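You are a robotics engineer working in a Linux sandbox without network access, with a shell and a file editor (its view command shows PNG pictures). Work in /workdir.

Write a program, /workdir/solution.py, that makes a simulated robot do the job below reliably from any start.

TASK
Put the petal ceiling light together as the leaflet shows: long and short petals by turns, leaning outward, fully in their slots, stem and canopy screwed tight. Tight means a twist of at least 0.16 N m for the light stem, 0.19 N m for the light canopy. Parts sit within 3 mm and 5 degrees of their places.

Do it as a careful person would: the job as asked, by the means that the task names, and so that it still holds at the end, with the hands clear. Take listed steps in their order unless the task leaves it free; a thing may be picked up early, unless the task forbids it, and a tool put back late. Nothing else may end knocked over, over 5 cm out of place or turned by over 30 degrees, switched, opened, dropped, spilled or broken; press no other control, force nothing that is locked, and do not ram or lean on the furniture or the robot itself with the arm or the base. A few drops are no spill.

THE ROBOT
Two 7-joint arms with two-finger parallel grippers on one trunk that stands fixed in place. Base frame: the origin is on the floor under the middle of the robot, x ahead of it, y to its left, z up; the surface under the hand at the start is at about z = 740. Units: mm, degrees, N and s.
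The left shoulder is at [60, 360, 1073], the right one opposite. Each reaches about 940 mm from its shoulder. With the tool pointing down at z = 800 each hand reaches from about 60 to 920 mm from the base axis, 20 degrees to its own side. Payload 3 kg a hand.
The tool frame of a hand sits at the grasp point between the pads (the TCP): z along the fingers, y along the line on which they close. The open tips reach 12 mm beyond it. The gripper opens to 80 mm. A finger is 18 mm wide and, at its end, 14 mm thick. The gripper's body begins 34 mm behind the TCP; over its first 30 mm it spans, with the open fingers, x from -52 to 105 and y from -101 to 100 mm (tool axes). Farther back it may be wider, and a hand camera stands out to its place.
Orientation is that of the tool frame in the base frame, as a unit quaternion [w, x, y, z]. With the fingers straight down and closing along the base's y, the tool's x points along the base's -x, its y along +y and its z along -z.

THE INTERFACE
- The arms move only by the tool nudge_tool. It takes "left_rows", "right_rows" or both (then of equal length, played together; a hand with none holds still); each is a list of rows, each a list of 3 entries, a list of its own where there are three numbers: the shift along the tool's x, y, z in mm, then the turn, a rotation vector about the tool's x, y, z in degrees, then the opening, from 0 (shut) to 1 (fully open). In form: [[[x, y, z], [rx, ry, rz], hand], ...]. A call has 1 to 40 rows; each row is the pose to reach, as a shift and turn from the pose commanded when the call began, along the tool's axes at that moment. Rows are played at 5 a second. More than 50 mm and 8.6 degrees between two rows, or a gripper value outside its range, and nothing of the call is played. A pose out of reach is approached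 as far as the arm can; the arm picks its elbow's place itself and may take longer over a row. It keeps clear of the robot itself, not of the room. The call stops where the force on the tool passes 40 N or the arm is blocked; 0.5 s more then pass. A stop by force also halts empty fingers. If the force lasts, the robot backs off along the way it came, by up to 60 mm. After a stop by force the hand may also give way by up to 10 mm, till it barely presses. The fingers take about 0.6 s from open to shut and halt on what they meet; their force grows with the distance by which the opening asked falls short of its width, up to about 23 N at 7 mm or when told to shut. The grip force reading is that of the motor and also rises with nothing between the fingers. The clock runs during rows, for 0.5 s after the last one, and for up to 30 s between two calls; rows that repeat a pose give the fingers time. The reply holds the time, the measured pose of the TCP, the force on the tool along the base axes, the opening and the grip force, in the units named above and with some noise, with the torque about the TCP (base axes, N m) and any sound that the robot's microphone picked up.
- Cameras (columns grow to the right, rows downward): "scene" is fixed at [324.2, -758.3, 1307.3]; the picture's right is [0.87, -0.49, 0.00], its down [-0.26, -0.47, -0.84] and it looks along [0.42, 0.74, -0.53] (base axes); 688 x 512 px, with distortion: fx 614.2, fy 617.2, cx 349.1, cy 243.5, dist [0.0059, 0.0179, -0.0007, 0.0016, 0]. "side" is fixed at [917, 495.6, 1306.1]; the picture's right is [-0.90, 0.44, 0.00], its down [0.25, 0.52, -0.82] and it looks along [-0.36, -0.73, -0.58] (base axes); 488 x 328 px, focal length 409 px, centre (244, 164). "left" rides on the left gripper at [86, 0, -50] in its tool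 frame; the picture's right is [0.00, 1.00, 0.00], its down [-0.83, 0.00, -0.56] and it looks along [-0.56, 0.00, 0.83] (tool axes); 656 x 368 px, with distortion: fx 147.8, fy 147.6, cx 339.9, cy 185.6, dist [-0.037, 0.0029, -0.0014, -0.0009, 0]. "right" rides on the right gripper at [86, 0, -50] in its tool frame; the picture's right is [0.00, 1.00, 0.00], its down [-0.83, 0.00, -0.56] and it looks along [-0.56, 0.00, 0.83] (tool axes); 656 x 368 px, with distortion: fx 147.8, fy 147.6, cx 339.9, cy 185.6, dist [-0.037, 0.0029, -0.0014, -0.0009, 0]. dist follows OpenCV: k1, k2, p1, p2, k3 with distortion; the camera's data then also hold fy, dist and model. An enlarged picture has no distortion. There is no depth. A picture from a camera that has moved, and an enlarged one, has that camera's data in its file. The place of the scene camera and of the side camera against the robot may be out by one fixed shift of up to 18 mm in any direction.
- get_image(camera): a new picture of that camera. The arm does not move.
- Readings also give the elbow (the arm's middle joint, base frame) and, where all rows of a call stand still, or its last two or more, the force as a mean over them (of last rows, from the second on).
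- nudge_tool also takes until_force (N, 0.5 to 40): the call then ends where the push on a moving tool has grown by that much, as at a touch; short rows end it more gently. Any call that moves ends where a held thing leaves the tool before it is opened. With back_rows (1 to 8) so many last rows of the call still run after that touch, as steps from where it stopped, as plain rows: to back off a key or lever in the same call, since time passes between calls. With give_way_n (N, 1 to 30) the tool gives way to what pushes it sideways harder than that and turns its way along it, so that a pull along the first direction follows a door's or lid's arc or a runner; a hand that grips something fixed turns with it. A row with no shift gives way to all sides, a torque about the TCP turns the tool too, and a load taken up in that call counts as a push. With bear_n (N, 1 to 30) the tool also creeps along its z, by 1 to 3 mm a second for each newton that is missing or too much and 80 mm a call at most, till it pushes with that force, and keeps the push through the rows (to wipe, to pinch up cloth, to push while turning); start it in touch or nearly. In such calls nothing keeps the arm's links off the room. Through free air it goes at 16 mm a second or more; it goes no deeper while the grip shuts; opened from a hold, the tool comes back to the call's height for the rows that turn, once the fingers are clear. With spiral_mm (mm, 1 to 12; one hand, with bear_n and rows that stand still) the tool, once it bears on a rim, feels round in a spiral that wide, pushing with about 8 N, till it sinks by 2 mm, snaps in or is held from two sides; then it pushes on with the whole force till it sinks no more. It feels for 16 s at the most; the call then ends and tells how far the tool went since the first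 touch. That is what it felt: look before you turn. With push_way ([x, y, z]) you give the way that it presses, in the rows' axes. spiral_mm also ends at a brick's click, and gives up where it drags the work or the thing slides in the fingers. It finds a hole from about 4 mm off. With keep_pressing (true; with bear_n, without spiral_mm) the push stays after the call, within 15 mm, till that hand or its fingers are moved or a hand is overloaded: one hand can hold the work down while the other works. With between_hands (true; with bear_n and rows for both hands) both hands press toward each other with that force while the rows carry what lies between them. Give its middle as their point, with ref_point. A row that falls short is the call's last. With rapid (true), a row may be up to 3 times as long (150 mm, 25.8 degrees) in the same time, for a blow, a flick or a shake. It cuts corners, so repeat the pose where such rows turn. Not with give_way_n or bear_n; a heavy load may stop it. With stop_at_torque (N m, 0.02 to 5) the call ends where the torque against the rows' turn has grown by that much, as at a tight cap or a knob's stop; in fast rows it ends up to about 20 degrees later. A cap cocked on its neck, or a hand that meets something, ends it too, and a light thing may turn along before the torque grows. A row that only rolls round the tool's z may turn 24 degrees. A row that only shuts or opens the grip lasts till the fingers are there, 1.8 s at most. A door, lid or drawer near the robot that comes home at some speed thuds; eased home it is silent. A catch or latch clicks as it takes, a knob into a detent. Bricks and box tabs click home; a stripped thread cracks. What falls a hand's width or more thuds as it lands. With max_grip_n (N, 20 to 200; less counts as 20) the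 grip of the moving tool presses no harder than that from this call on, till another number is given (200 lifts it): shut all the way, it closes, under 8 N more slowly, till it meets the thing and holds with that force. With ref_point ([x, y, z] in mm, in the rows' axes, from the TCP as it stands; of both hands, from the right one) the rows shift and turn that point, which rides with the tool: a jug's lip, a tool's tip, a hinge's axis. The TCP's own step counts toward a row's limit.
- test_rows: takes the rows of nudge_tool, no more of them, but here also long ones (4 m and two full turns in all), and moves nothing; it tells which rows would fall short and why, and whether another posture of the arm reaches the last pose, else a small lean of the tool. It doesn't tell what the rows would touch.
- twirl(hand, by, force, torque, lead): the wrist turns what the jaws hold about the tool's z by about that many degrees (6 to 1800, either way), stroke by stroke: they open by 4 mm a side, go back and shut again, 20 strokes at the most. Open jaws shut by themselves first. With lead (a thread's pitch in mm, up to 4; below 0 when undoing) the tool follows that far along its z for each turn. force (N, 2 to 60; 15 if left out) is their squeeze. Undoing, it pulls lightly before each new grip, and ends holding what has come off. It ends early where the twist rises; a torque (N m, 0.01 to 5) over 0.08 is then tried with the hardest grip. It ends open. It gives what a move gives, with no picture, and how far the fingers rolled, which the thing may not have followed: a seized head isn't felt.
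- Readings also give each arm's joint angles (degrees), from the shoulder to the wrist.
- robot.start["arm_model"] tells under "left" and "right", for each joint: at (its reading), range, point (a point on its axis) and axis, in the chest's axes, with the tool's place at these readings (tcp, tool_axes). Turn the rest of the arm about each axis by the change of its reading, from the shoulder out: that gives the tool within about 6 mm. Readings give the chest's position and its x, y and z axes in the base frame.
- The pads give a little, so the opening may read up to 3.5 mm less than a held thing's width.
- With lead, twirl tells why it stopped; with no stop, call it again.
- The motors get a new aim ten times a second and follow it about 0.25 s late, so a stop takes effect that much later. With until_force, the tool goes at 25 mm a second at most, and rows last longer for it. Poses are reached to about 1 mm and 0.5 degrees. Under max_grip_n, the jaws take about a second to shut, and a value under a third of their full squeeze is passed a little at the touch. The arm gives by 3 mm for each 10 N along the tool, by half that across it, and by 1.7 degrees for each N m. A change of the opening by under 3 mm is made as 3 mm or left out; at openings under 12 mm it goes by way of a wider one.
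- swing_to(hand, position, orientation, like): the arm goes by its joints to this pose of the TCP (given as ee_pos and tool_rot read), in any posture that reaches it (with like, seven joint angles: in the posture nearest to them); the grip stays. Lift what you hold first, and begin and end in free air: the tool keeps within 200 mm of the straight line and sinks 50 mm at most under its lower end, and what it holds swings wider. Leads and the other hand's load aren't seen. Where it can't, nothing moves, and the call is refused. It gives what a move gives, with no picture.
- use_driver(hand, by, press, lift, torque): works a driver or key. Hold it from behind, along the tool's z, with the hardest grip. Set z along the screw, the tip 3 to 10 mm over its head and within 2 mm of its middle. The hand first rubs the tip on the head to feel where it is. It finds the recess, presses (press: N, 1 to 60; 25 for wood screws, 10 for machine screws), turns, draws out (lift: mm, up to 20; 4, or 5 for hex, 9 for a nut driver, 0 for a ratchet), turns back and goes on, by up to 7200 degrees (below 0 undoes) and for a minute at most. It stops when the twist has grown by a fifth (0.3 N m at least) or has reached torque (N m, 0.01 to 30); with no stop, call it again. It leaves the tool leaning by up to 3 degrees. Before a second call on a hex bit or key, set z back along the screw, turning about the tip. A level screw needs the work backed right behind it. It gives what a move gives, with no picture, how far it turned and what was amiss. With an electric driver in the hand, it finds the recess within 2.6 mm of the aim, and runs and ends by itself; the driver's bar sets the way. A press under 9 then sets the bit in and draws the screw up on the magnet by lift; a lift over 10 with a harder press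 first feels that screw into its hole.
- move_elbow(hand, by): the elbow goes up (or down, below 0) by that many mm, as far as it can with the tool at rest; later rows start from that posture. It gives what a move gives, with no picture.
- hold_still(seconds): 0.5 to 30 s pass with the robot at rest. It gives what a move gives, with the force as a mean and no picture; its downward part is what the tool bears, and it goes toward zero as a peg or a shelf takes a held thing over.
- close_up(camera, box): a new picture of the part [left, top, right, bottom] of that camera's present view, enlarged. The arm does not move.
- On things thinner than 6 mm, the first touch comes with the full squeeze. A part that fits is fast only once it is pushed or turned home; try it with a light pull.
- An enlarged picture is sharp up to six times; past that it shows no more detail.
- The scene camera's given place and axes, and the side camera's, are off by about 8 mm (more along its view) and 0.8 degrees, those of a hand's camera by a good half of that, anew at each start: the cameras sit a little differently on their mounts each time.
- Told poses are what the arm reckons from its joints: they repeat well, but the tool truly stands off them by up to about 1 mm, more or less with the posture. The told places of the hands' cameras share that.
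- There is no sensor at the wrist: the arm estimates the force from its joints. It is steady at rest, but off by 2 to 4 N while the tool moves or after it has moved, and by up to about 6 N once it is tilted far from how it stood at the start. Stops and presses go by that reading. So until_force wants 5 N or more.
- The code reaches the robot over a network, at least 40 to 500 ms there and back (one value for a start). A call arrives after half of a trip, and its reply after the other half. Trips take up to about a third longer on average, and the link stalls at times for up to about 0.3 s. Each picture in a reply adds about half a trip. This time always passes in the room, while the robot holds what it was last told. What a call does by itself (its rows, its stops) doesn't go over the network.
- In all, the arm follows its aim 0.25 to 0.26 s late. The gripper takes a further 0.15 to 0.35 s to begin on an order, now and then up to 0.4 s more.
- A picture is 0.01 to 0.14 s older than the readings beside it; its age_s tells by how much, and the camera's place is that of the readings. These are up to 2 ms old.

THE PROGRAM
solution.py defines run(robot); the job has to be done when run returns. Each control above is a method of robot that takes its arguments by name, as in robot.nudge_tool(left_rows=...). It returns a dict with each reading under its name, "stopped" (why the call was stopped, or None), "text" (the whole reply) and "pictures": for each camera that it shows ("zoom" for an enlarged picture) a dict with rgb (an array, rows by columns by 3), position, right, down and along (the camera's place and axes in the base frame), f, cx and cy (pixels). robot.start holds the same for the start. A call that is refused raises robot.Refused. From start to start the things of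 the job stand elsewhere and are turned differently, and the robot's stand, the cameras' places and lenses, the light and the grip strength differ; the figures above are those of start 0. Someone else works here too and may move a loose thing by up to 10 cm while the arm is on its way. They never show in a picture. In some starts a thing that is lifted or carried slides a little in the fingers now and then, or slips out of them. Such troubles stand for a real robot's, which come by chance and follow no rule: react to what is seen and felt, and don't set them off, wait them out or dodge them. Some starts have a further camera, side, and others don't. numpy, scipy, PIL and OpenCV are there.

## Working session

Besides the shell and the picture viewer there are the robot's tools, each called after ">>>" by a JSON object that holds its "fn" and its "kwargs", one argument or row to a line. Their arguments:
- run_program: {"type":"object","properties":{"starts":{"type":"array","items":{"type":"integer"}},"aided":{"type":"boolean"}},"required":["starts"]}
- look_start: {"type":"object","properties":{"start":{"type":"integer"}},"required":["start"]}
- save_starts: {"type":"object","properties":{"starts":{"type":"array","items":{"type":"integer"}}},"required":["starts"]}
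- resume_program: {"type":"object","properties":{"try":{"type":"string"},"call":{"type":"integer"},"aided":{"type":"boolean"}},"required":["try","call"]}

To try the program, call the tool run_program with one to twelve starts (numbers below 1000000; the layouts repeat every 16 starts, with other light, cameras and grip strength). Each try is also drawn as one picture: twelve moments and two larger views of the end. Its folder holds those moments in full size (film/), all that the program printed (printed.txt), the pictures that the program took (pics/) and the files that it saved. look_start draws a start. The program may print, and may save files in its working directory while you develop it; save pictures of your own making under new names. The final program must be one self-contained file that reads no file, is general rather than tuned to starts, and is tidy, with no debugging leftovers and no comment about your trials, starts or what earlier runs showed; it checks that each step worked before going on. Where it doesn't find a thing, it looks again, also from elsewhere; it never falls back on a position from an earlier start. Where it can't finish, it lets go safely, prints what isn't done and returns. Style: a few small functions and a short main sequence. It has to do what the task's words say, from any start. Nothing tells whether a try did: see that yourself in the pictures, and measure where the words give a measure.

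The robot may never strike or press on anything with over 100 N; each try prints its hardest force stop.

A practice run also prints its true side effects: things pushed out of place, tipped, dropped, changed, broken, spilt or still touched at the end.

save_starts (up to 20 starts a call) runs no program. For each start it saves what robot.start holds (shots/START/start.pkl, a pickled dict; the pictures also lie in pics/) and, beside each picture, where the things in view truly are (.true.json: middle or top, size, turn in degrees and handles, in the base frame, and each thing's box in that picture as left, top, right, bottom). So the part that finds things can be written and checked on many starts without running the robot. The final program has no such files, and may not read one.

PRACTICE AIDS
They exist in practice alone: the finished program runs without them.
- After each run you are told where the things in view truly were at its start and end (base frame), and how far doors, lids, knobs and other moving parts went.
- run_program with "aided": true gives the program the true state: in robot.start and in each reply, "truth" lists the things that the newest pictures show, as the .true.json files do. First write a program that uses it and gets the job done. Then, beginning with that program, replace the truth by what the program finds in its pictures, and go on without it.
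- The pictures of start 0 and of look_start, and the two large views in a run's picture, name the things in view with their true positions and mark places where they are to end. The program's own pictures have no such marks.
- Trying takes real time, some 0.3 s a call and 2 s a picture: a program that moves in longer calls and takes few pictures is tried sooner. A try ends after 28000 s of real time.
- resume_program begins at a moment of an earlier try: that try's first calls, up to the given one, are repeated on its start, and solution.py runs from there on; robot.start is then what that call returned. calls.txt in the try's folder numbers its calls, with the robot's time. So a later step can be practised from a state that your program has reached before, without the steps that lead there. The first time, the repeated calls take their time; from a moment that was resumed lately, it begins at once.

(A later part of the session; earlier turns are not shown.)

```bash
cd /workdir && cat dev/wrap.py dev/d.py dev/ed.py dev/t24.py dev/t25.py; cat lg.sh ev.sh
```

```text
# ======== DEV WRAPPER
import time as _t, pickle as _p, traceback as _tb, os as _os
np.set_printoptions(precision=1,suppress=True,linewidth=200)
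_log=open('log.txt','w',buffering=1); _S={'n':0,'cell':None,'pic':0,'truth':{}, 'tr':[]}
_os.makedirs('o',exist_ok=True); _os.makedirs('st',exist_ok=True)
def L(*a): print(f'[{_S["n"]} {_S["cell"].readings["time"]:.0f}s]',*a,file=_log)
def _wrap(owner,name,after=None,before=None):
    f=getattr(owner,name) if owner else globals()[name]
    def g(*a,**k):
        st=before(*a,**k) if before else None
        r=f(*a,**k)
        if after: after(r,st,*a,**k)
        return r
    if owner: setattr(owner,name,g)
    else: globals()[name]=g
def _nm(t): return f'{t.shape.name}{moved(t.pose,t.shape.middle).round().astype(int)}'
def _terr(t):
    T=_S['cell'].readings.get('truth')
    if not T: return ''
    c=moved(t.pose,t.shape.middle); w=t.shape.name.split()[0]; T=[np.array(x['centre'])-c for x in T if w in x['name']]
    return f' truth{min(T,key=length)}' if T else ' truth?'
def _call(r,st,cell,control,**k):
    _S['n']+=1
    if r.get('stopped') and control!='close_up' and 'as much as was asked' not in r['stopped']: L('  stop',control,[x for x in k if x.endswith('rows')],r['stopped'][:110])
    ex=[l for l in r['text'].split('\n') if l.startswith(('sound','fingers rolled','strokes')) or 'heard' in l or 'microphone' in l]
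    if ex: L('  note',control,*ex)
_wrap(Cell,'call',_call)
def _pre(cell,robot):
    _S['cell']=cell; _S['res']=None
    if robot.start.get('time',1)>0:
        f=open('/workdir/dev/resume.txt').read().strip(); _S['res']=_p.load(open(f,'rb')); robot.start=_p.load(open(_os.path.dirname(f)+'/start.pkl','rb'))
    _p.dump(dict(robot.start),open('st/start.pkl','wb'))
def _ci(r,st,cell,robot):
    d=_S['res']
    if d:
        N={s.name:s for s,*_ in SOUGHT}; _S['n']=d['n']; _S['skip']=1; cell.call('hold_still',seconds=.5)
        for n,P,seat in d['things']: t=Thing(N[n],P); t.seat=seat; cell.things.append(t)
        cell.clutter=d['clutter']; cell.surveys=1
        for a,(o,c) in zip(cell.arms,d['cams']): a.camera.offset,a.camera.table_colour,a.camera.learnt=o,c,True; a.opening=min(80,a.gap)
_wrap(Cell,'__init__',_ci,_pre)
def _dump(cell,*a):
    _p.dump(dict(n=_S['n'],things=[(t.shape.name,t.pose,t.seat) for t in cell.things],clutter=cell.clutter.astype(np.float32),cams=[(a.camera.offset,a.camera.table_colour) for a in cell.arms]),open(f'st/{_S["n"]}.pkl','wb'))
_ts=take_stock
def take_stock(cell):
    if _S.pop('skip',0): return
    t=_t.process_time(); _ts(cell); L('stock',f'cpu{_t.process_time()-t:.0f}',*[f'{s.name}:{len(cell.of(s))}' for s,*_ in SOUGHT],'clutter',len(cell.clutter)); L('   ',*[_nm(t) for t in cell.things if t.shape in PARTS and t.seat is None])
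def _tinit(self,*a):
    Exception.__init__(self,*a); L('TROUBLE',type(self).__name__,*a,'@',' '.join(f.name for f in _tb.extract_stack()[-9:-1] if f.name not in('g','run','_run','<module>'))); _S['tr'].append(f'{_S["n"]}:{a[0][:60]}')
    if 'falls short' in a[0]:
        m=next(x for x in _S['cell'].arms if x.name in a[0]); g=m.shunned[-1]; L('   short',g[:3,3],g[:3,2],twist(inverse(m.tool)@g),m.joints,m.kinematics.solve(g)[0][0],[l for l in _S['cell'].readings['text'].split('\n') if not l.startswith(('left_','right_','time','chest'))])
    c=_S['cell']; _p.dump(dict(things=[(t.shape.name,t.pose,t.seat) for t in c.things],clutter=c.clutter.astype(np.float32),readings={k:v for k,v in c.readings.items() if k not in('pictures',)},arms=[(c.things.index(a.held) if a.held in c.things else None,a.grip,a.opening,a.shunned,a.camera.offset,a.camera.table_colour) for a in c.arms],goal=_S.get('goal')),open(f'st/T{_S["n"]}.pkl','wb'))
    if len(_S['tr'])>13: raise KeyError('too many')
Trouble.__init__=_tinit
_wrap(Arm,'travel',None,lambda a,g:_S.update(goal=g))
def _overlay(r,st,cell,thing,views,*a,**k):
    where,sup=r; _S['sup']=sup
    if len(views)>3 or not views: return
    if sup<.62: _p.dump(dict(shape=thing.shape.name,guess=thing.pose,where=where,sup=sup,solids=[(s.name,P) for s,P in cell.solids(but=thing)],views=[(v.rgb,v.told,v.focal,v.centre,v.nearness.astype(np.float16),v.camera.offset,v.camera.table_colour) for v in views]),open(f'st/F{_S["n"]}.pkl','wb'))
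    ims=[]
    for v in views:
        im=v.rgb[...,::-1].copy(); v=v.among(cell.solids(but=thing))
        for u in v.project(outline(v,thing.shape,where)[0]): cv2.circle(im,tuple((u*16).astype(int)),10,(255,255,0),-1,cv2.LINE_AA,4)
        ims.append(cv2.resize(im,(int(im.shape[1]*400/im.shape[0]),400)))
    im=np.hstack(ims); cv2.putText(im,f'{_S["n"]} {sup:.2f}',(4,18),0,.6,(0,255,255),2); cv2.imwrite(f'o/{_S["n"]:04d}_{thing.shape.name[:2]}.jpg',im)
_wrap(Cell,'refit',_overlay)
def _d(t,P): return twist(inverse(P@shift(*t.shape.middle))@t.pose@shift(*t.shape.middle))
_wrap(None,'locate',lambda r,P,c,t,v:L('  locate',_nm(t),_d(t,P),f's{_S["sup"]:.2f}'+_terr(t)),lambda c,t,v:t.pose)
_wrap(None,'look_at_held',lambda r,P,c,a,v=None:L('  held',a.name,len(v or []),r,_d(a.held,P),f's{_S["sup"]:.2f} gap{a.gap}'+_terr(a.held)),lambda c,a,v=None:a.held.pose)
_wrap(None,'learn_camera',lambda r,s,c,a,v:L('camera',a.name,twist(a.camera.offset).round(2).tolist(),twist(c.hub.pose),_terr(c.hub)))
_wrap(None,'install',lambda r,s,c,sh:L('done',[(s.name[:2],len(c.mounted(s))) for s in PARTS],f'cpu{_t.process_time():.0f}'),lambda c,sh:(_dump(c),L('INSTALL',sh.name),_S.update(k=_S.get('k',0)+1),1/(_S['k']<50)))
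_wrap(None,'choose',lambda r,s,c,sh:L(' chose',r[0].__name__,_nm(r[2]),r[1].name))
def _g(g,P): T=P@g.tool; return f"{'F' if g.final else ''}w{g.width:.0f}/{g.opening:.0f}@{g.tool[2,3]:.0f} tilt{np.degrees(np.arccos(-T[2,2])):.0f} c{g.cost:.1f}"
_wrap(None,'best_grasp',lambda r,s,c,a,t:r[1] and _tb.extract_stack()[-3].name=='pick' and L(' grasp',_g(r[1],t.pose),f'{r[0]:.1f}'))
_wrap(None,'plan_hand_over',lambda r,s,c,a:L(' meet',_g(r[0],r[1]),r[1][:3,3],'giver',(r[1]@inverse(a.grip))[:3,2],'taker',(r[1]@r[0].tool)[:3,2]))
_wrap(Arm,'take',lambda r,s,a,t:L('  closed',a.name,a.gap,a.cell.readings[a.name+'_contact_force']))
_wrap(Arm,'touch',lambda r,s,a,goal,**k:L('  touch left',twist(inverse(goal)@a.tool)[:3],a.cell.readings[a.name+'_contact_force']))
_wrap(None,'line_up',lambda r,s,c,a,seat:(_S.update(seat=seat),L('  lined',*off_seat(c,a.held,seat))))
_wrap(None,'insert',lambda r,s,c,a:L(' inserted',*off_seat(c,a.held,_S['seat']),twist(_S['seat'])[5].round()))
_wrap(None,'set_down',None,lambda c,a:L(' set_down',_nm(a.held)))
def _yaws(c):
    T=c.readings.get('truth') or []
    return ' '.join(f"{x['name'].split()[-1][:3]}{x.get('yaw',0):.0f}" for x in T if any(k in x['name'] for k in('hub','stem','canopy')))
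_wrap(None,'locate_hub',lambda r,P,c,a,v=():L('  locate hub',twist(inverse(P)@c.hub.pose)[[0,1,5]],f'yaw{twist(c.hub.pose)[5]:.1f} s{_S["sup"]:.2f}',(_yaws(c),a.cell.readings[a.name+'_torque'][2],a.cell.readings[a.name+'_contact_force']) if len(c.mounted())>10 else ''),lambda c,a,v=():c.hub.pose)
_wrap(None,'hub_follows',lambda r,s,c,a,*k:L('  hub_follows',r,twist(inverse(s)@c.hub.pose),a.tool[:3,3],a.cell.readings[a.name+'_torque']),lambda c,a,*k:c.hub.pose)
_wrap(None,'seat_under',lambda r,s,c,t,u:r is not None and L('  seat',u,*off_seat(c,t,r)))
_wrap(None,'plan_drag',lambda r,s,c,a,t,lim:L(' plan_drag',a.name,_nm(t),f'{lim:.1f}',t.pose[2,:3].round(2).tolist(),*([r.way[:2],'open',r.opening,'at',r.spot,r.tool[:3,2],'swing',twist(r.poses[0]@inverse(t.pose))[5].round()] if r else [None])))
_wrap(Arm,'unwind',lambda r,j,a:L(' UNWIND',a.name,j,a.joints),lambda a:a.joints)
_wrap(None,'drag',lambda r,P,c,a,t,*k:L('  dragged',moved(t.pose,t.shape.middle)-moved(P,t.shape.middle),twist(t.pose@inverse(P))[3:].round(),f's{_S["sup"]:.2f}'+_terr(t)),lambda c,a,t,*k:t.pose)
def _guard(name):
    f=globals()[name]
    def g(*a,**k):
        try: return f(*a,**k)
        except (ValueError,IndexError): L('TROUBLE BUG',_tb.format_exc()); _S['tr'].append(f'{_S["n"]}:BUG'); raise
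    globals()[name]=g
for _n in('install','take_stock','empty_hands','check_seats'): _guard(_n)
def _chk(r,st,c,t,v,*a,**k):
    if 'check_seats' in [f.name for f in _tb.extract_stack()[-4:]] and t.seat is not None: L('  check',t.shape.name,*off_seat(c,Thing(t.shape,r[0]),t.seat),f's{r[1]:.2f}')
_wrap(Cell,'refit',_chk)
if _os.path.exists('/workdir/dev/extra.py'): exec(open('/workdir/dev/extra.py').read())
_run=run
def run(robot):
    try: _run(robot)
    except Exception: L(_tb.format_exc()); print(_tb.format_exc()[-(300 if len(_S['tr'])<14 else 12):])
    c=_S['cell']; print(f'calls {_S["n"]} t{c.readings["time"]:.0f} cpu{_t.process_time():.0f} mem{__import__("resource").getrusage(0).ru_maxrss//1000}',[len(c.mounted(s)) for s in PARTS],[x.replace('the ','')[:44] for x in _S['tr'][:12]])
import sys,glob,pickle,time; sys.path.insert(0,'/workdir')
for _f in sorted(glob.glob('/workdir/src/*.py')): exec(compile(open(_f).read(),_f,'exec'))
from mont import mont
np.set_printoptions(precision=2,suppress=True,linewidth=160)
def show(view,things,sc=1,crop=None):
    im=cv2.resize(view.rgb[...,::-1],None,fx=sc,fy=sc,interpolation=cv2.INTER_CUBIC)
    for s,w in things:
        for u in view.project(outline(view,s,w)[0]): cv2.circle(im,tuple(((u+.5)*sc*16-8).astype(int)),8 if sc<2 else 12,(255,255,0),-1,cv2.LINE_AA,4)
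    return im
def load(s):
    L=pickle.load(open(f'/workdir/data/s{s}.pkl','rb')); tr=L[-1]; cams={h:Camera(h) for h in HANDS}
    t=[t for t in tr if 'hub' in t['name']][0]
    for h in HANDS:
        cams[h].learn_table_colour([View(cams[h],p) for p in L[:-1] if p['cam']==h and p['tag']=='survey'])
        H=calibrate(cams[h],shift(*t['centre'][:2],740)@turn(z=t['yaw']),[View(cams[h],p) for p in L[:-1] if p['cam']==h and p['tag']=='hub'],(7,7,5,4,3,2,1,.6,.6)); load.hub[h]=H; load.hv[h]=[View(cams[h],p) for p in L[:-1] if p['cam']==h and p['tag']=='hub']
    return [View(cams[p['cam']],p).among(hand_solids(p['tools'][p['cam']],p['gaps'][p['cam']])[:3]) for p in L[:-1] if p['tag']=='survey'],tr,H
load.hub={}; load.hv={}
NAMES={s.name:s for s in(HUB,RACK,BOARD,LEAFLET,CANOPY,RING,STEM,SHORT,LONG)}
class Fake:
    class Refused(Exception): pass
    def __init__(s,lay): s.start=pickle.load(open(f'/workdir/shots/{lay}/start.pkl','rb'))
def setpose(arm,T):
    q=Rotation.from_matrix(T[:3,:3]).as_quat(); r=arm.cell.readings; r[arm.name+'_ee_pos']=T[:3,3]; r[arm.name+'_tool_rot']=[q[3],*q[:3]]; r[arm.name+'_joint angles']=arm.kinematics.solve(T)[0][0]
def fake(lay):
    c=Cell(Fake(lay)); K,c.clutter=pickle.load(open(f'/workdir/data/k{lay+16}.pkl','rb')); c.things=[Thing(NAMES[n],P) for n,P in K]
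    for a in c.arms: setpose(a,shift(310,570*a.side,1090)@downward())
    return c
def gdesc(g,P):
    T=P@g.tool; return f"{'F' if g.final else ''}w{g.width:.0f}/{g.opening:.0f}@{g.tool[2,3]:.0f} tilt{np.degrees(np.arccos(-T[2,2])):.0f} c{g.cost:.1f}"
def state(run,n):
    d=glob.glob(f'/workdir/runs/{run}*/st')[0]; f=Fake(0); f.start=pickle.load(open(d+'/start.pkl','rb')); c=Cell(f); S=pickle.load(open(f'{d}/{n}.pkl','rb'))
    for nm,P,seat in S['things']: t=Thing(NAMES[nm],P); t.seat=seat; c.things.append(t)
    c.clutter=S['clutter'].astype(float)
    for a in c.arms: setpose(a,shift(310,570*a.side,1090)@downward())
    return c
def near(c,*p): return min(c.things,key=lambda t:length(moved(t.pose,t.shape.middle)[:len(p)]-p))
import json
def pic(run,n):
    d=glob.glob(f'/workdir/runs/{run}*')[0]; calls=[int(l.split()[0]) for l in open(d+'/calls.txt') if 'close_up' in l]
    F=sorted(glob.glob(d+'/pics/*_zoom.json'),key=lambda f:int(f.split('/')[-1].split('_')[0])); f=F[calls.index(n)]
    p=json.load(open(f)); p['rgb']=cv2.imread(f[:-4]+'png')[...,::-1].copy(); return p
def last_state(run,n):
    return state(run,max(k for k in (int(f.split('/')[-1][:-4]) for f in glob.glob(f'/workdir/runs/{run}*/st/[0-9]*.pkl')) if k<=n))
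def at_pic(run,n,hand):
    c=last_state(run,n); a=c.arms[HANDS.index(hand)]; setpose(a,told_pose(pic(run,n))@inverse(a.mount)); return c,a
def trouble(run,n):
    d=glob.glob(f'/workdir/runs/{run}*/st')[0]; f=Fake(0); f.start=pickle.load(open(d+'/start.pkl','rb')); c=Cell(f); S=pickle.load(open(f'{d}/T{n}.pkl','rb'))
    for nm,P,seat in S['things']: t=Thing(NAMES[nm],P); t.seat=seat; c.things.append(t)
    c.clutter=S['clutter'].astype(float); c.readings.update(S['readings'])
    for a,(h,a.grip,a.opening,a.shunned,a.camera.offset,a.camera.table_colour) in zip(c.arms,S['arms']): a.held=None if h is None else c.things[h]
    return c,S['goal']
def fitcase(run,n):
    S=pickle.load(open(glob.glob(f'/workdir/runs/{run}*/st/F{n}.pkl')[0],'rb')); N=dict(NAMES,post=POST,**{FOOT.name:FOOT}); V=[]
    for rgb,T,f,c,nn,o,tc in S['views']:
        cam=Camera('x'); cam.offset,cam.table_colour=o,tc; v=View(cam,dict(rgb=rgb,position=T[:3,3],right=T[:3,0],down=T[:3,1],along=T[:3,2],f=f,cx=c[0]+.5,cy=c[1]+.5)); v.nearness=nn.astype(np.float32); V.append(v.among([(N[n],P) for n,P in S['solids']]))
    return N[S['shape']],S['guess'],V,S
def survey_of(run,last):
    """views of the 18 pictures up to a call"""
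    d=glob.glob(f'/workdir/runs/{run}*')[0]; calls=[int(l.split()[0]) for l in open(d+'/calls.txt') if 'close_up' in l and int(l.split()[0])<=last][-18:]
    c=last_state(run,last); S=pickle.load(open(sorted(glob.glob(d+'/st/[0-9]*.pkl'))[0],'rb')); V=[]
    for a,(a.camera.offset,a.camera.table_colour) in zip(c.arms,S['cams']): pass
    for k,n in enumerate(calls):
        a=c.arms[k//9]; v=View(a.camera,pic(run,n)); V.append(v.among(hand_solids(v.told@inverse(a.mount),30)[:3]))
    return c,V
import re
def sub(f,a,b,cnt=1):
    f='/workdir/'+f; s=open(f).read(); assert a in s,(f,a[:60]); open(f,'w').write(s.replace(a,b) if cnt==0 else s.replace(a,b,cnt))
def fn(f,name,new):
    """replace def name (top-level or method) by new text"""
    f='/workdir/'+f; s=open(f).read(); m=re.search(r'^( *)def '+name+r'\(',s,re.M); assert m,(f,name); ind=m.group(1)
    e=re.search(r'\n\n+(?= {0,%d}[^ \n])'%len(ind),s[m.start():]); end=m.start()+e.start() if e else len(s.rstrip('\n'))
    if not new.strip(): 
        s=s[:m.start()]+s[end:].lstrip('\n')
    else: s=s[:m.start()]+new.strip('\n')+s[end:]
    open(f,'w').write(s)
_sub,_fn=sub,fn
def _p(f): return f if '/' in f else f'src/{f}.py'
def sub(f,*a): _sub(_p(f),*a)
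def fn(f,*a): _fn(_p(f),*a)
from d import *
import re,os
def coverage(shape, where, views):
    return sum(((view.colour(shape.colour) / 255 - 0.35) * view.silhouette(shape, where))[view.nearness == 0].sum() for view in views)
cases=[]
for f in sorted(glob.glob('/workdir/runs/02[7-9]*/log.txt')+glob.glob('/workdir/runs/03*/log.txt')):
    run=f.split('/')[-2]
    for l in open(f):
        m=re.search(r'^\[(\d+) .*held (\w+) (0) (True) \[(.*?)\] s(\S+) gap(\S+) truth\[(.*?)\]',l)
        if m and os.path.exists(f'/workdir/runs/{run}/st/F{int(m[1])-1}.pkl'):
            d=np.array(m[5].split(),float); T=np.array(m[8].split(),float); cases.append((run,int(m[1]),m[2],float(m[7]),d,T))
print(len(cases))
for run,n,hand,gap,d,T in cases:
    try: shape,guess,V,S=fitcase(run,n-1)
    except Exception as e: continue
    if length(d[:3])<4 and length(d[3:])<8: continue
    c=last_state(run,n); a=c.arms[HANDS.index(hand)]; p=pic(run,n); tool=told_pose(p)@inverse(a.mount)
    v=View(V[0].camera,p).among(hand_solids(tool,gap)[:3])
    new=guess@shift(*shape.middle)@untwist(d)@shift(*-shape.middle)
    print(run,n,shape.name[:5],round(length(d[:3])),round(length(d[3:])),'err',round(length(T)),'fill',*[round(fill(shape,w,[v]),2) for w in(guess,S['where'],new)],'n',*[len(outline(v,shape,w)[0]) for w in(guess,S['where'],new)],'shown',*[v.shows(moved(w,shape.probe)).mean().round(2) for w in(guess,new)],round(S['sup'],2))
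from d import *
def parts_room(tool,gap,points):
    low,high=hand_boxes(gap); x,y,z=tool[:3,:3].T@points.T-(tool[:3,3]@tool[:3,:3])[:,None]; local=np.array([x,abs(y),z])
    return np.maximum(low[...,None]-local,local-high[...,None]).max(1).min(1)
for run,n,h in(('030_start133',493,1),('030_start133',547,0),('030_start133',697,1),('030_start133',973,1),('030_start134',672,1),('029_start112',179,None),('029_start121',657,None)):
    c,goal=trouble(run,n); a=c.arms[h] if h is not None else max(c.arms,key=lambda a:len(a.shunned)); ob=c.obstacles(a,but=a.held)
    print(run,n,a.name,'held',a.held and a.held.shape.name,'gap',a.gap,'tool',a.tool[:3,3].round(),a.tool[:3,2],'goal',goal[:3,3].round(),goal[:3,2])
    for nm,T in(('first',a.tool),('goal',goal)):
        j=a.kinematics.solve(T); print('  ',nm,a.room(ob,T[None]),j[1],'hand',parts_room(T,a.gap,ob.points).round(),'balls',ob.room_at(arm_balls(a.kinematics,j[0]),100).round()-72,'held',a.held and ob.room_at(moved(T@a.grip,a.held.shape.probe)).round(1))
        W=T
        for k in range(3): W2=a.way_out(ob,W); print('      out',(W2-W)[:3,3].round(),a.room(ob,W2[None]).round(1),end=''); W=W2
        print()
#!/bin/sh
# lg.sh run from to [pattern to drop]
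awk -F'[][ ]' -v a=$2 -v b=$3 '{n=$2+0; if(n>=a && n<=b) print}' runs/$1*/log.txt | grep -v "${4:-locate hub}" | sed -E 's/ [0-9]+s\]/]/; s/ petal//g; s/([0-9]\.[0-9])[0-9]{3,}/\1/g; s/  +/ /g; s/\[ /[/g; s/truth/T/' | cut -c1-${5:-135}
#!/bin/sh
# ev.sh run from to pattern [width]
awk -F'[][ ]' -v a=$2 -v b=$3 '{n=$2+0; if(n>=a && n<=b) print}' runs/$1*/log.txt | grep -E "${4:-TROUBLE|plan_drag|dragged|set_down|UNWIND| grasp|stop }" | sed -E 's/ [0-9]+s\]/]/; s/ petal//g; s/([0-9]\.[0-9])[0-9]{3,}/\1/g; s/  +/ /g; s/\[ /[/g; s/truth/T/; s/ @ .*//; s/stopped in row/row/' | cut -c1-${5:-175}
```

```bash
cd /workdir/dev && python3 t25.py 2>&1 | cut -c1-220; cat map.py; cat t18.py
```

```text
030_start133 493 left held None gap 0.0 tool [ 644.  -63. 1022.] [-0.35 -0.36 -0.87] goal [579. -82. 796.] [ 0.39 -0.12 -0.91]
   first [25.] [ True] hand [130. 132. 132. 131. 119. 126. 158. 109. 164.] balls [28.] held None
      out [  0.   0. 105.] [25.]      out [-32.  56. 113.] [25.]      out [-26.  15.  52.] [25.]
   goal [1.87] [ True] hand [ 4.  8. 11. 10.  2. 10. 37. 12. 48.] balls [28.] held None
      out [  0.   0. 130.] [25.]      out [  0.   0. 130.] [25.]      out [  0.   0. 130.] [25.]
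030_start133 547 right held None gap 0.0 tool [ 537. -145. 1022.] [ 0.43  0.25 -0.86] goal [577. -99. 800.] [ 0.36 -0.45 -0.81]
   first [25.] [ True] hand [155. 163. 171. 178. 166. 191. 189. 179. 229.] balls [28.] held None
      out [  0.   0. 130.] [25.]      out [  0.   0. 130.] [25.]      out [  0.   0. 130.] [25.]
   goal [0.64] [ True] hand [ 1.  3.  2.  3.  3. 13. 28. 14. 41.] balls [28.] held None
      out [-32.  56. 113.] [25.]      out [  0.   0. 130.] [25.]      out [  0.   0. 130.] [25.]
030_start133 697 left held None gap 80.1 tool [ 644.  -63. 1022.] [-0.36 -0.36 -0.86] goal [538. -69. 802.] [ 0.59  0.52 -0.62]
   first [25.] [ True] hand [130. 133. 132. 132. 119. 125. 158. 108. 163.] balls [28.] held None
      out [  0.   0. 105.] [25.]      out [-32.  56. 113.] [25.]      out [-26.  15.  52.] [25.]
   goal [1.79] [ True] hand [ 2. 10. 11. 11.  4. 15. 41. 34. 53.] balls [28.] held None
      out [-32.  56. 113.] [25.]      out [  0.   0. 130.] [25.]      out [  0.   0. 130.] [25.]
030_start133 973 left held short petal gap 36.4 tool [857. 196. 773.] [ 0.17  0.02 -0.99] goal [389.  17. 810.] [-0.02  0.17 -0.99]
   first [5.8] [ True] hand [11. 10.  9. 15. 21.  8. 13. 18. 22.] balls [28.] held 5.8
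      out [0. 0. 0.] [5.8]      out [0. 0. 0.] [5.8]      out [0. 0. 0.] [5.8]
   goal [25.] [ True] hand [144. 144. 143. 143. 130. 121.  97. 169. 111.] balls [28.] held 25.0
      out [  0.   0. 130.] [25.]      out [  0.   0. 130.] [25.]      out [  0.   0. 130.] [25.]
030_start134 672 left held long petal gap 2.6 tool [ 597. -160. 1131.] [-0.18 -0.86 -0.48] goal [ 330. -403.  928.] [ 0.25 -0.04 -0.97]
   first [25.] [ True] hand [194. 200. 208. 209. 204. 219. 226. 166. 224.] balls [28.] held 25.0
      out [  0.   0. 130.] [25.]      out [  0.   0. 130.] [25.]      out [-12.   7.  24.] [25.]
   goal [1.03] [ True] hand [58. 61. 65. 74. 77. 26. 58. 92.  6.] balls [1.] held 16.7
      out [45. 79. 52.] [25.]      out [  0.   0. 105.] [25.]      out [ 32.  56. 113.] [25.]
029_start112 179 left held None gap 22.4 tool [ 309.  569. 1222.] [ 0.  0. -1.] goal [513. 241. 970.] [-0.24 -0.82 -0.52]
   first [25.] [ True] hand [147. 147. 146. 144. 126. 137. 169. 120. 175.] balls [28.] held None
      out [  0.   0. 130.] [25.]      out [  0.   0. 130.] [25.]      out [-30.   0.  52.] [25.]
   goal [-0.05] [ True] hand [98. 97. 90. 76. 31. -0. 67. 79. 38.] balls [28.] held None
      out [  0.   0. 130.] [25.]      out [  0.   0. 130.] [25.]      out [  0.   0. 130.] [25.]
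029_start121 657 right held None gap 0.0 tool [ 696. -112. 1008.] [-0.25  0.43 -0.87] goal [641. -60. 813.] [-0.5   0.44 -0.74]
   first [25.] [ True] hand [127. 128. 134. 143. 111. 113. 166. 120. 133.] balls [28.] held None
      out [  0.   0. 130.] [25.]      out [-32.  56. 113.] [25.]      out [-8.  0. 14.] [25.]
   goal [1.48] [ True] hand [ 2.  3.  6. 10.  1. 19. 30. 27. 48.] balls [28.] held None
      out [  0.   0. 130.] [25.]      out [  0.   0. 130.] [25.]      out [  0.   0. 130.] [25.]
exec(open('/workdir/dev/d.py').read())
def hmap(c,extra=None):
    im=np.full((760,1300,3),255,np.uint8)
    def dots(P,col,r):
        P=P[np.argsort(P[:,2])]
        for x,y,z in P:
            k=1-min(1,(z-740)/150)*.8; u,v=int(700-y),int(1050-x); cv2.rectangle(im,(u-r,v-r),(u+r,v+r),[int(k*q) for q in col],-1)
    dots(c.clutter,(200,200,255),2)
    for t in c.things: dots(skin_of(t.solids()),(255,220,150) if t.shape not in PARTS else (60,255,60),1)
    return im
if __name__=='__main__': mont([cv2.resize(hmap(fake(int(l))),None,fx=.55,fy=.55,interpolation=cv2.INTER_AREA) for l in sys.argv[1:]],'v/map.png',2)
from d import *
from map import hmap
ims=[]; rng=np.random.default_rng(1)
for run,n,xy in(('027_start69',380,(881,158)),('027_start69',452,(859,196)),('027_start69',512,(888,193)),('027_start69',843,(895,190))):
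    c=last_state(run,n); th=near(c,*xy); arm=c.arms[1]
    im=hmap(c); P0=moved(th.pose,th.shape.middle)
    for it in range(5):
        cost,g=best_grasp(c,arm,th); print(n,it,moved(th.pose,th.shape.middle),round(cost,1),g and gdesc(g,th.pose))
        if cost<AWKWARD: break
        t=time.time(); p=plan_drag(c,arm,th,cost); print('  t',round(time.time()-t),p and (p.way[:2],p.opening,p.spot,p.tool[:3,2],twist(p.poses[0]@inverse(th.pose))[5].round()))
        if not p: break
        th.pose=shift(*rng.normal(0,1.5,2))@p.poses[0]; col=[(0,0,255),(0,160,0),(255,0,255),(0,0,0),(255,0,0)][it]
        cv2.polylines(im,[cv2.convexHull(np.int32((700,1050)-moved(th.pose,th.shape.skin)[:,1::-1]))],True,col)
        a=np.int32((700,1050)-p.spot[1::-1]); cv2.arrowedLine(im,tuple(a.tolist()),tuple((a-p.way[1::-1]).astype(int).tolist()),col)
    u,v=int(700-P0[1]),int(1050-P0[0]); ims.append(cv2.resize(im[max(0,v-100):v+200,u-140:u+140],(420,450)))
cv2.imwrite('/workdir/v/a.png',np.hstack(ims))
```

```bash
cd /workdir && ./ev.sh 030_start133 300 1100 | head -70; echo; ./ev.sh 030_start135 290 900 | head -50
```

```text
[353] grasp w39/51@47 tilt1 c0.3 4.4
[374] UNWIND right [135.1 -78.7 -102.5 108.7 -15.3 50.3 -136.2] [0.2 -18.3 -4.4 123.8 -1.6 74. -3.4]
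[391] stop nudge_tool ['right_rows'] row 4 (right hand): the held thing left the tool; the commanded pose is now the measured one
[391] TROUBLE Lost the short is not in the right hand
[441] plan_drag right short[622 -111 770] inf [0.71, -0.43, -0.55] [-104.3 28. ] open 80.0 at [611.1 -86.5 777.2] [-0.1 0.1 -1. ] swing 0.0
[462] dragged [-8.6 6.7 -1. ] [-16. -6. 8.] s0.95 T[1.3 -0.1 0.2]
[467] plan_drag right short[614 -104 769] inf [0.48, -0.46, -0.75] [-18. 0.] open 80.0 at [618.5 -103.8 780.1] [0.3 -0.2 -0.9] swing -0.0
[483] dragged [-17.9 -6.5 4.2] [-30. 16. 10.] s0.93 T[1.2 -0.8 0.6]
[491] grasp w2/20@58 tilt34 c1.2 11.1
[491] plan_drag left short[597 -112 773] 11.1 [0.06, -0.82, -0.57] [-93.5 54. ] open 0.0 at [570.9 -92.5 746. ] [0.4 -0.1 -0.9] swing 0.0
[493] TROUBLE Lost the left arm has no clear way
[525] UNWIND left [-133.6 -43.1 115.4 89.1 39.8 73.5 -23.7] [0. -18.1 -4.7 123.6 -0.8 74.3 -4.4]
[545] grasp w2/20@58 tilt34 c1.2 11.5
[545] plan_drag right short[595 -110 774] 11.5 [0.05, -0.82, -0.58] [-93.5 54. ] open 0.0 at [578.1 -90.6 746. ] [0.4 -0.5 -0.8] swing 0.0
[547] TROUBLE Lost the right arm has no clear way
[551] UNWIND right [-99.3 26.3 119.1 146.7 -46.6 22.2 26.3] [0. -18.4 -4.4 123.6 -1.2 74.3 -3.8]
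[594] grasp w2/20@58 tilt34 c1.2 16.1
[594] plan_drag left short[596 -111 773] 16.1 [0.06, -0.82, -0.57] [-93.5 54. ] open 0.0 at [570.8 -92. 746. ] [0.1 -0.5 -0.9] swing 0.0
[596] TROUBLE Lost the left arm has no clear way
[647] grasp w2/20@58 tilt34 c1.2 16.5
[647] plan_drag right short[596 -110 774] 16.5 [0.06, -0.82, -0.57] [-93.5 54. ] open 0.0 at [570. -90.9 746. ] [0.1 -0.5 -0.9] swing 0.0
[649] TROUBLE Lost the right arm has no clear way
[695] grasp w2/20@58 tilt34 c1.2 16.0
[695] plan_drag left short[596 -111 774] 16.0 [0.06, -0.82, -0.57] [-8.7 5. ] open 80.0 at [567.2 -109.8 742. ] [0.6 0.5 -0.6] swing -2.0
[697] TROUBLE Lost the left arm has no clear way
[717] UNWIND right [-92.2 -30.5 110.2 102.2 33.2 84.4 8.4] [0.1 -18.8 -4.4 124.1 -1.2 74.2 -3.9]
[723] UNWIND left [-150.9 73.4 129.8 148.9 -47.6 94.3 5.4] [-0.3 -17.9 -4. 123. -1.8 74.7 -3.2]
[750] grasp w2/20@58 tilt34 c1.2 16.5
[750] plan_drag right short[596 -110 773] 16.5 [0.05, -0.82, -0.57] [0. 16.] open 80.0 at [557.8 -108.8 742. ] [0.4 0.4 -0.8] swing -11.0
[767] TROUBLE Lost the short is not where it was
[815] plan_drag right short[602 -92 767] inf [0.43, -0.61, -0.67] [-93.5 54. ] open 0.0 at [582.6 -58.1 746. ] [0.3 -0.2 -0.9] swing 0.0
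[834] dragged [-6.3 -2.4 -0.9] [-6. 5. 8.] s0.91 T[1.1 -0.3 0.3]
[842] plan_drag right short[595 -95 766] inf [0.36, -0.7, -0.62] [-86.9 23.3] open 80.0 at [601.8 -92.3 775.3] [-0.2 -0.2 -0.9] swing 0.0
[863] dragged [-81. 28.1 -19.8] [51. -5. 16.] s0.98 T[0.5 -0.5 0. ]
[870] grasp w39/51@56 tilt15 c0.5 5.3
[940] plan_drag left short[882 158 748] inf [0.85, -0.0, -0.53] [-25.5 25.5] open 80.0 at [882.3 152.3 758.1] [0.3 -0.4 -0.9] swing -0.0
[957] dragged [-25.2 24.1 -1.6] [2. 1. 3.] s0.99 T[-0.4 0.6 -0.4]
[962] grasp w37/49@34 tilt10 c1.8 7.6
[973] TROUBLE Lost the left arm has no clear way
[973] TROUBLE Lost the left arm has no clear way
[973] TROUBLE Lost the left arm has no clear way
[973] TROUBLE Lost the left arm has no clear way
[973] TROUBLE Trouble the short could not be passed on
[973] set_down short[860 184 759]
[973] TROUBLE Lost the left arm has no clear way

[312] plan_drag left short[865 274 747] inf [0.85, 0.17, -0.5] [11.6 -3.1] open 80.0 at [841.4 289.7 742. ] [-0.1 -0. -1. ] swing 9.0
[327] dragged [4.1 -0.6 -0.7] [4. 8. -5.] s0.96 T[-0.6 0.5 -0.4]
[331] plan_drag left short[722 301 749] inf [0.75, 0.48, -0.46] [-27.7 -16. ] open 0.0 at [687. 334.5 742. ] [0.1 0.2 -1. ] swing 18.0
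[346] dragged [-2.3 -4.2 -0.8] [-0. -0. 7.] s0.98 T[-1.1 0.9 0. ]
[352] plan_drag left short[720 297 748] inf [0.76, 0.47, -0.45] [-46.4 12.4] open 0.0 at [778.7 291.8 742. ] [0.1 0.2 -1. ] swing -0.0
[367] dragged [-28.3 1. 0.1] [-0. 0. -1.] s0.99 T[-0.8 -0.2 -0. ]
[373] grasp w13/25@-15 tilt9 c1.7 6.7
[442] plan_drag left short[869 274 746] inf [0.86, 0.01, -0.51] None
[442] TROUBLE Trouble no grasp is free on the short
[447] plan_drag left short[869 274 746] inf [0.86, 0.01, -0.5] [-5.2 -3. ] open 80.0 at [895. 298.6 746. ] [0. 0.2 -1. ] swing -0.0
[464] dragged [-3.7 -2.9 0.2] [-1. -1. 2.] s0.99 T[-0.9 -0. -0.5]
[469] plan_drag left short[865 271 746] inf [0.86, 0.02, -0.51] None
[469] TROUBLE Trouble no grasp is free on the short
[474] plan_drag left short[865 271 746] inf [0.86, 0.02, -0.5] [-5.2 -3. ] open 80.0 at [884.6 308.9 751.6] [-0. -0. -1.] swing -0.0
[492] dragged [-1. 0.2 0.9] [0. 0. 1.] s0.98 T[0.2 0. -1.1]
[497] plan_drag left short[864 271 746] inf [0.86, 0.02, -0.5] [-5.2 -3. ] open 80.0 at [874.8 269.9 746. ] [-0. 0.1 -1. ] swing -0.0
[516] dragged [-2.4 0.2 0.4] [1. 1. 3.] s0.98 T[-0.6 0.8 -0.1]
[522] plan_drag left short[861 271 747] inf [0.86, -0.01, -0.5] None
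[522] TROUBLE Trouble no grasp is free on the short
[528] plan_drag left short[861 271 747] inf [0.86, -0.01, -0.5] None
[528] TROUBLE Trouble no grasp is free on the short
[534] plan_drag left short[862 271 746] inf [0.86, -0.01, -0.5] None
[534] TROUBLE Trouble no grasp is free on the short
[540] plan_drag left short[861 271 747] inf [0.86, -0.01, -0.5] None
[540] TROUBLE Trouble no grasp is free on the short
[546] plan_drag left short[861 271 747] inf [0.86, -0.01, -0.5] None
[546] TROUBLE Trouble no grasp is free on the short
[552] plan_drag left short[862 271 746] inf [0.86, -0.01, -0.51] None
[552] TROUBLE Trouble no grasp is free on the short
[558] plan_drag left short[862 271 747] inf [0.86, -0.01, -0.5] None
[558] TROUBLE Trouble no grasp is free on the short
[564] plan_drag left short[862 271 746] inf [0.86, -0.01, -0.5] None
[564] TROUBLE Trouble no grasp is free on the short
[570] plan_drag left short[862 271 746] inf [0.86, -0.01, -0.5] None
[570] TROUBLE Trouble no grasp is free on the short
[576] plan_drag left short[861 271 747] inf [0.86, -0.01, -0.5] None
[576] TROUBLE Trouble no grasp is free on the short
[582] plan_drag left short[862 272 747] inf [0.86, -0.01, -0.51] None
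[582] TROUBLE Trouble no grasp is free on the short
[588] plan_drag left short[861 271 746] inf [0.86, -0.01, -0.5] None
[588] TROUBLE Trouble no grasp is free on the short
```

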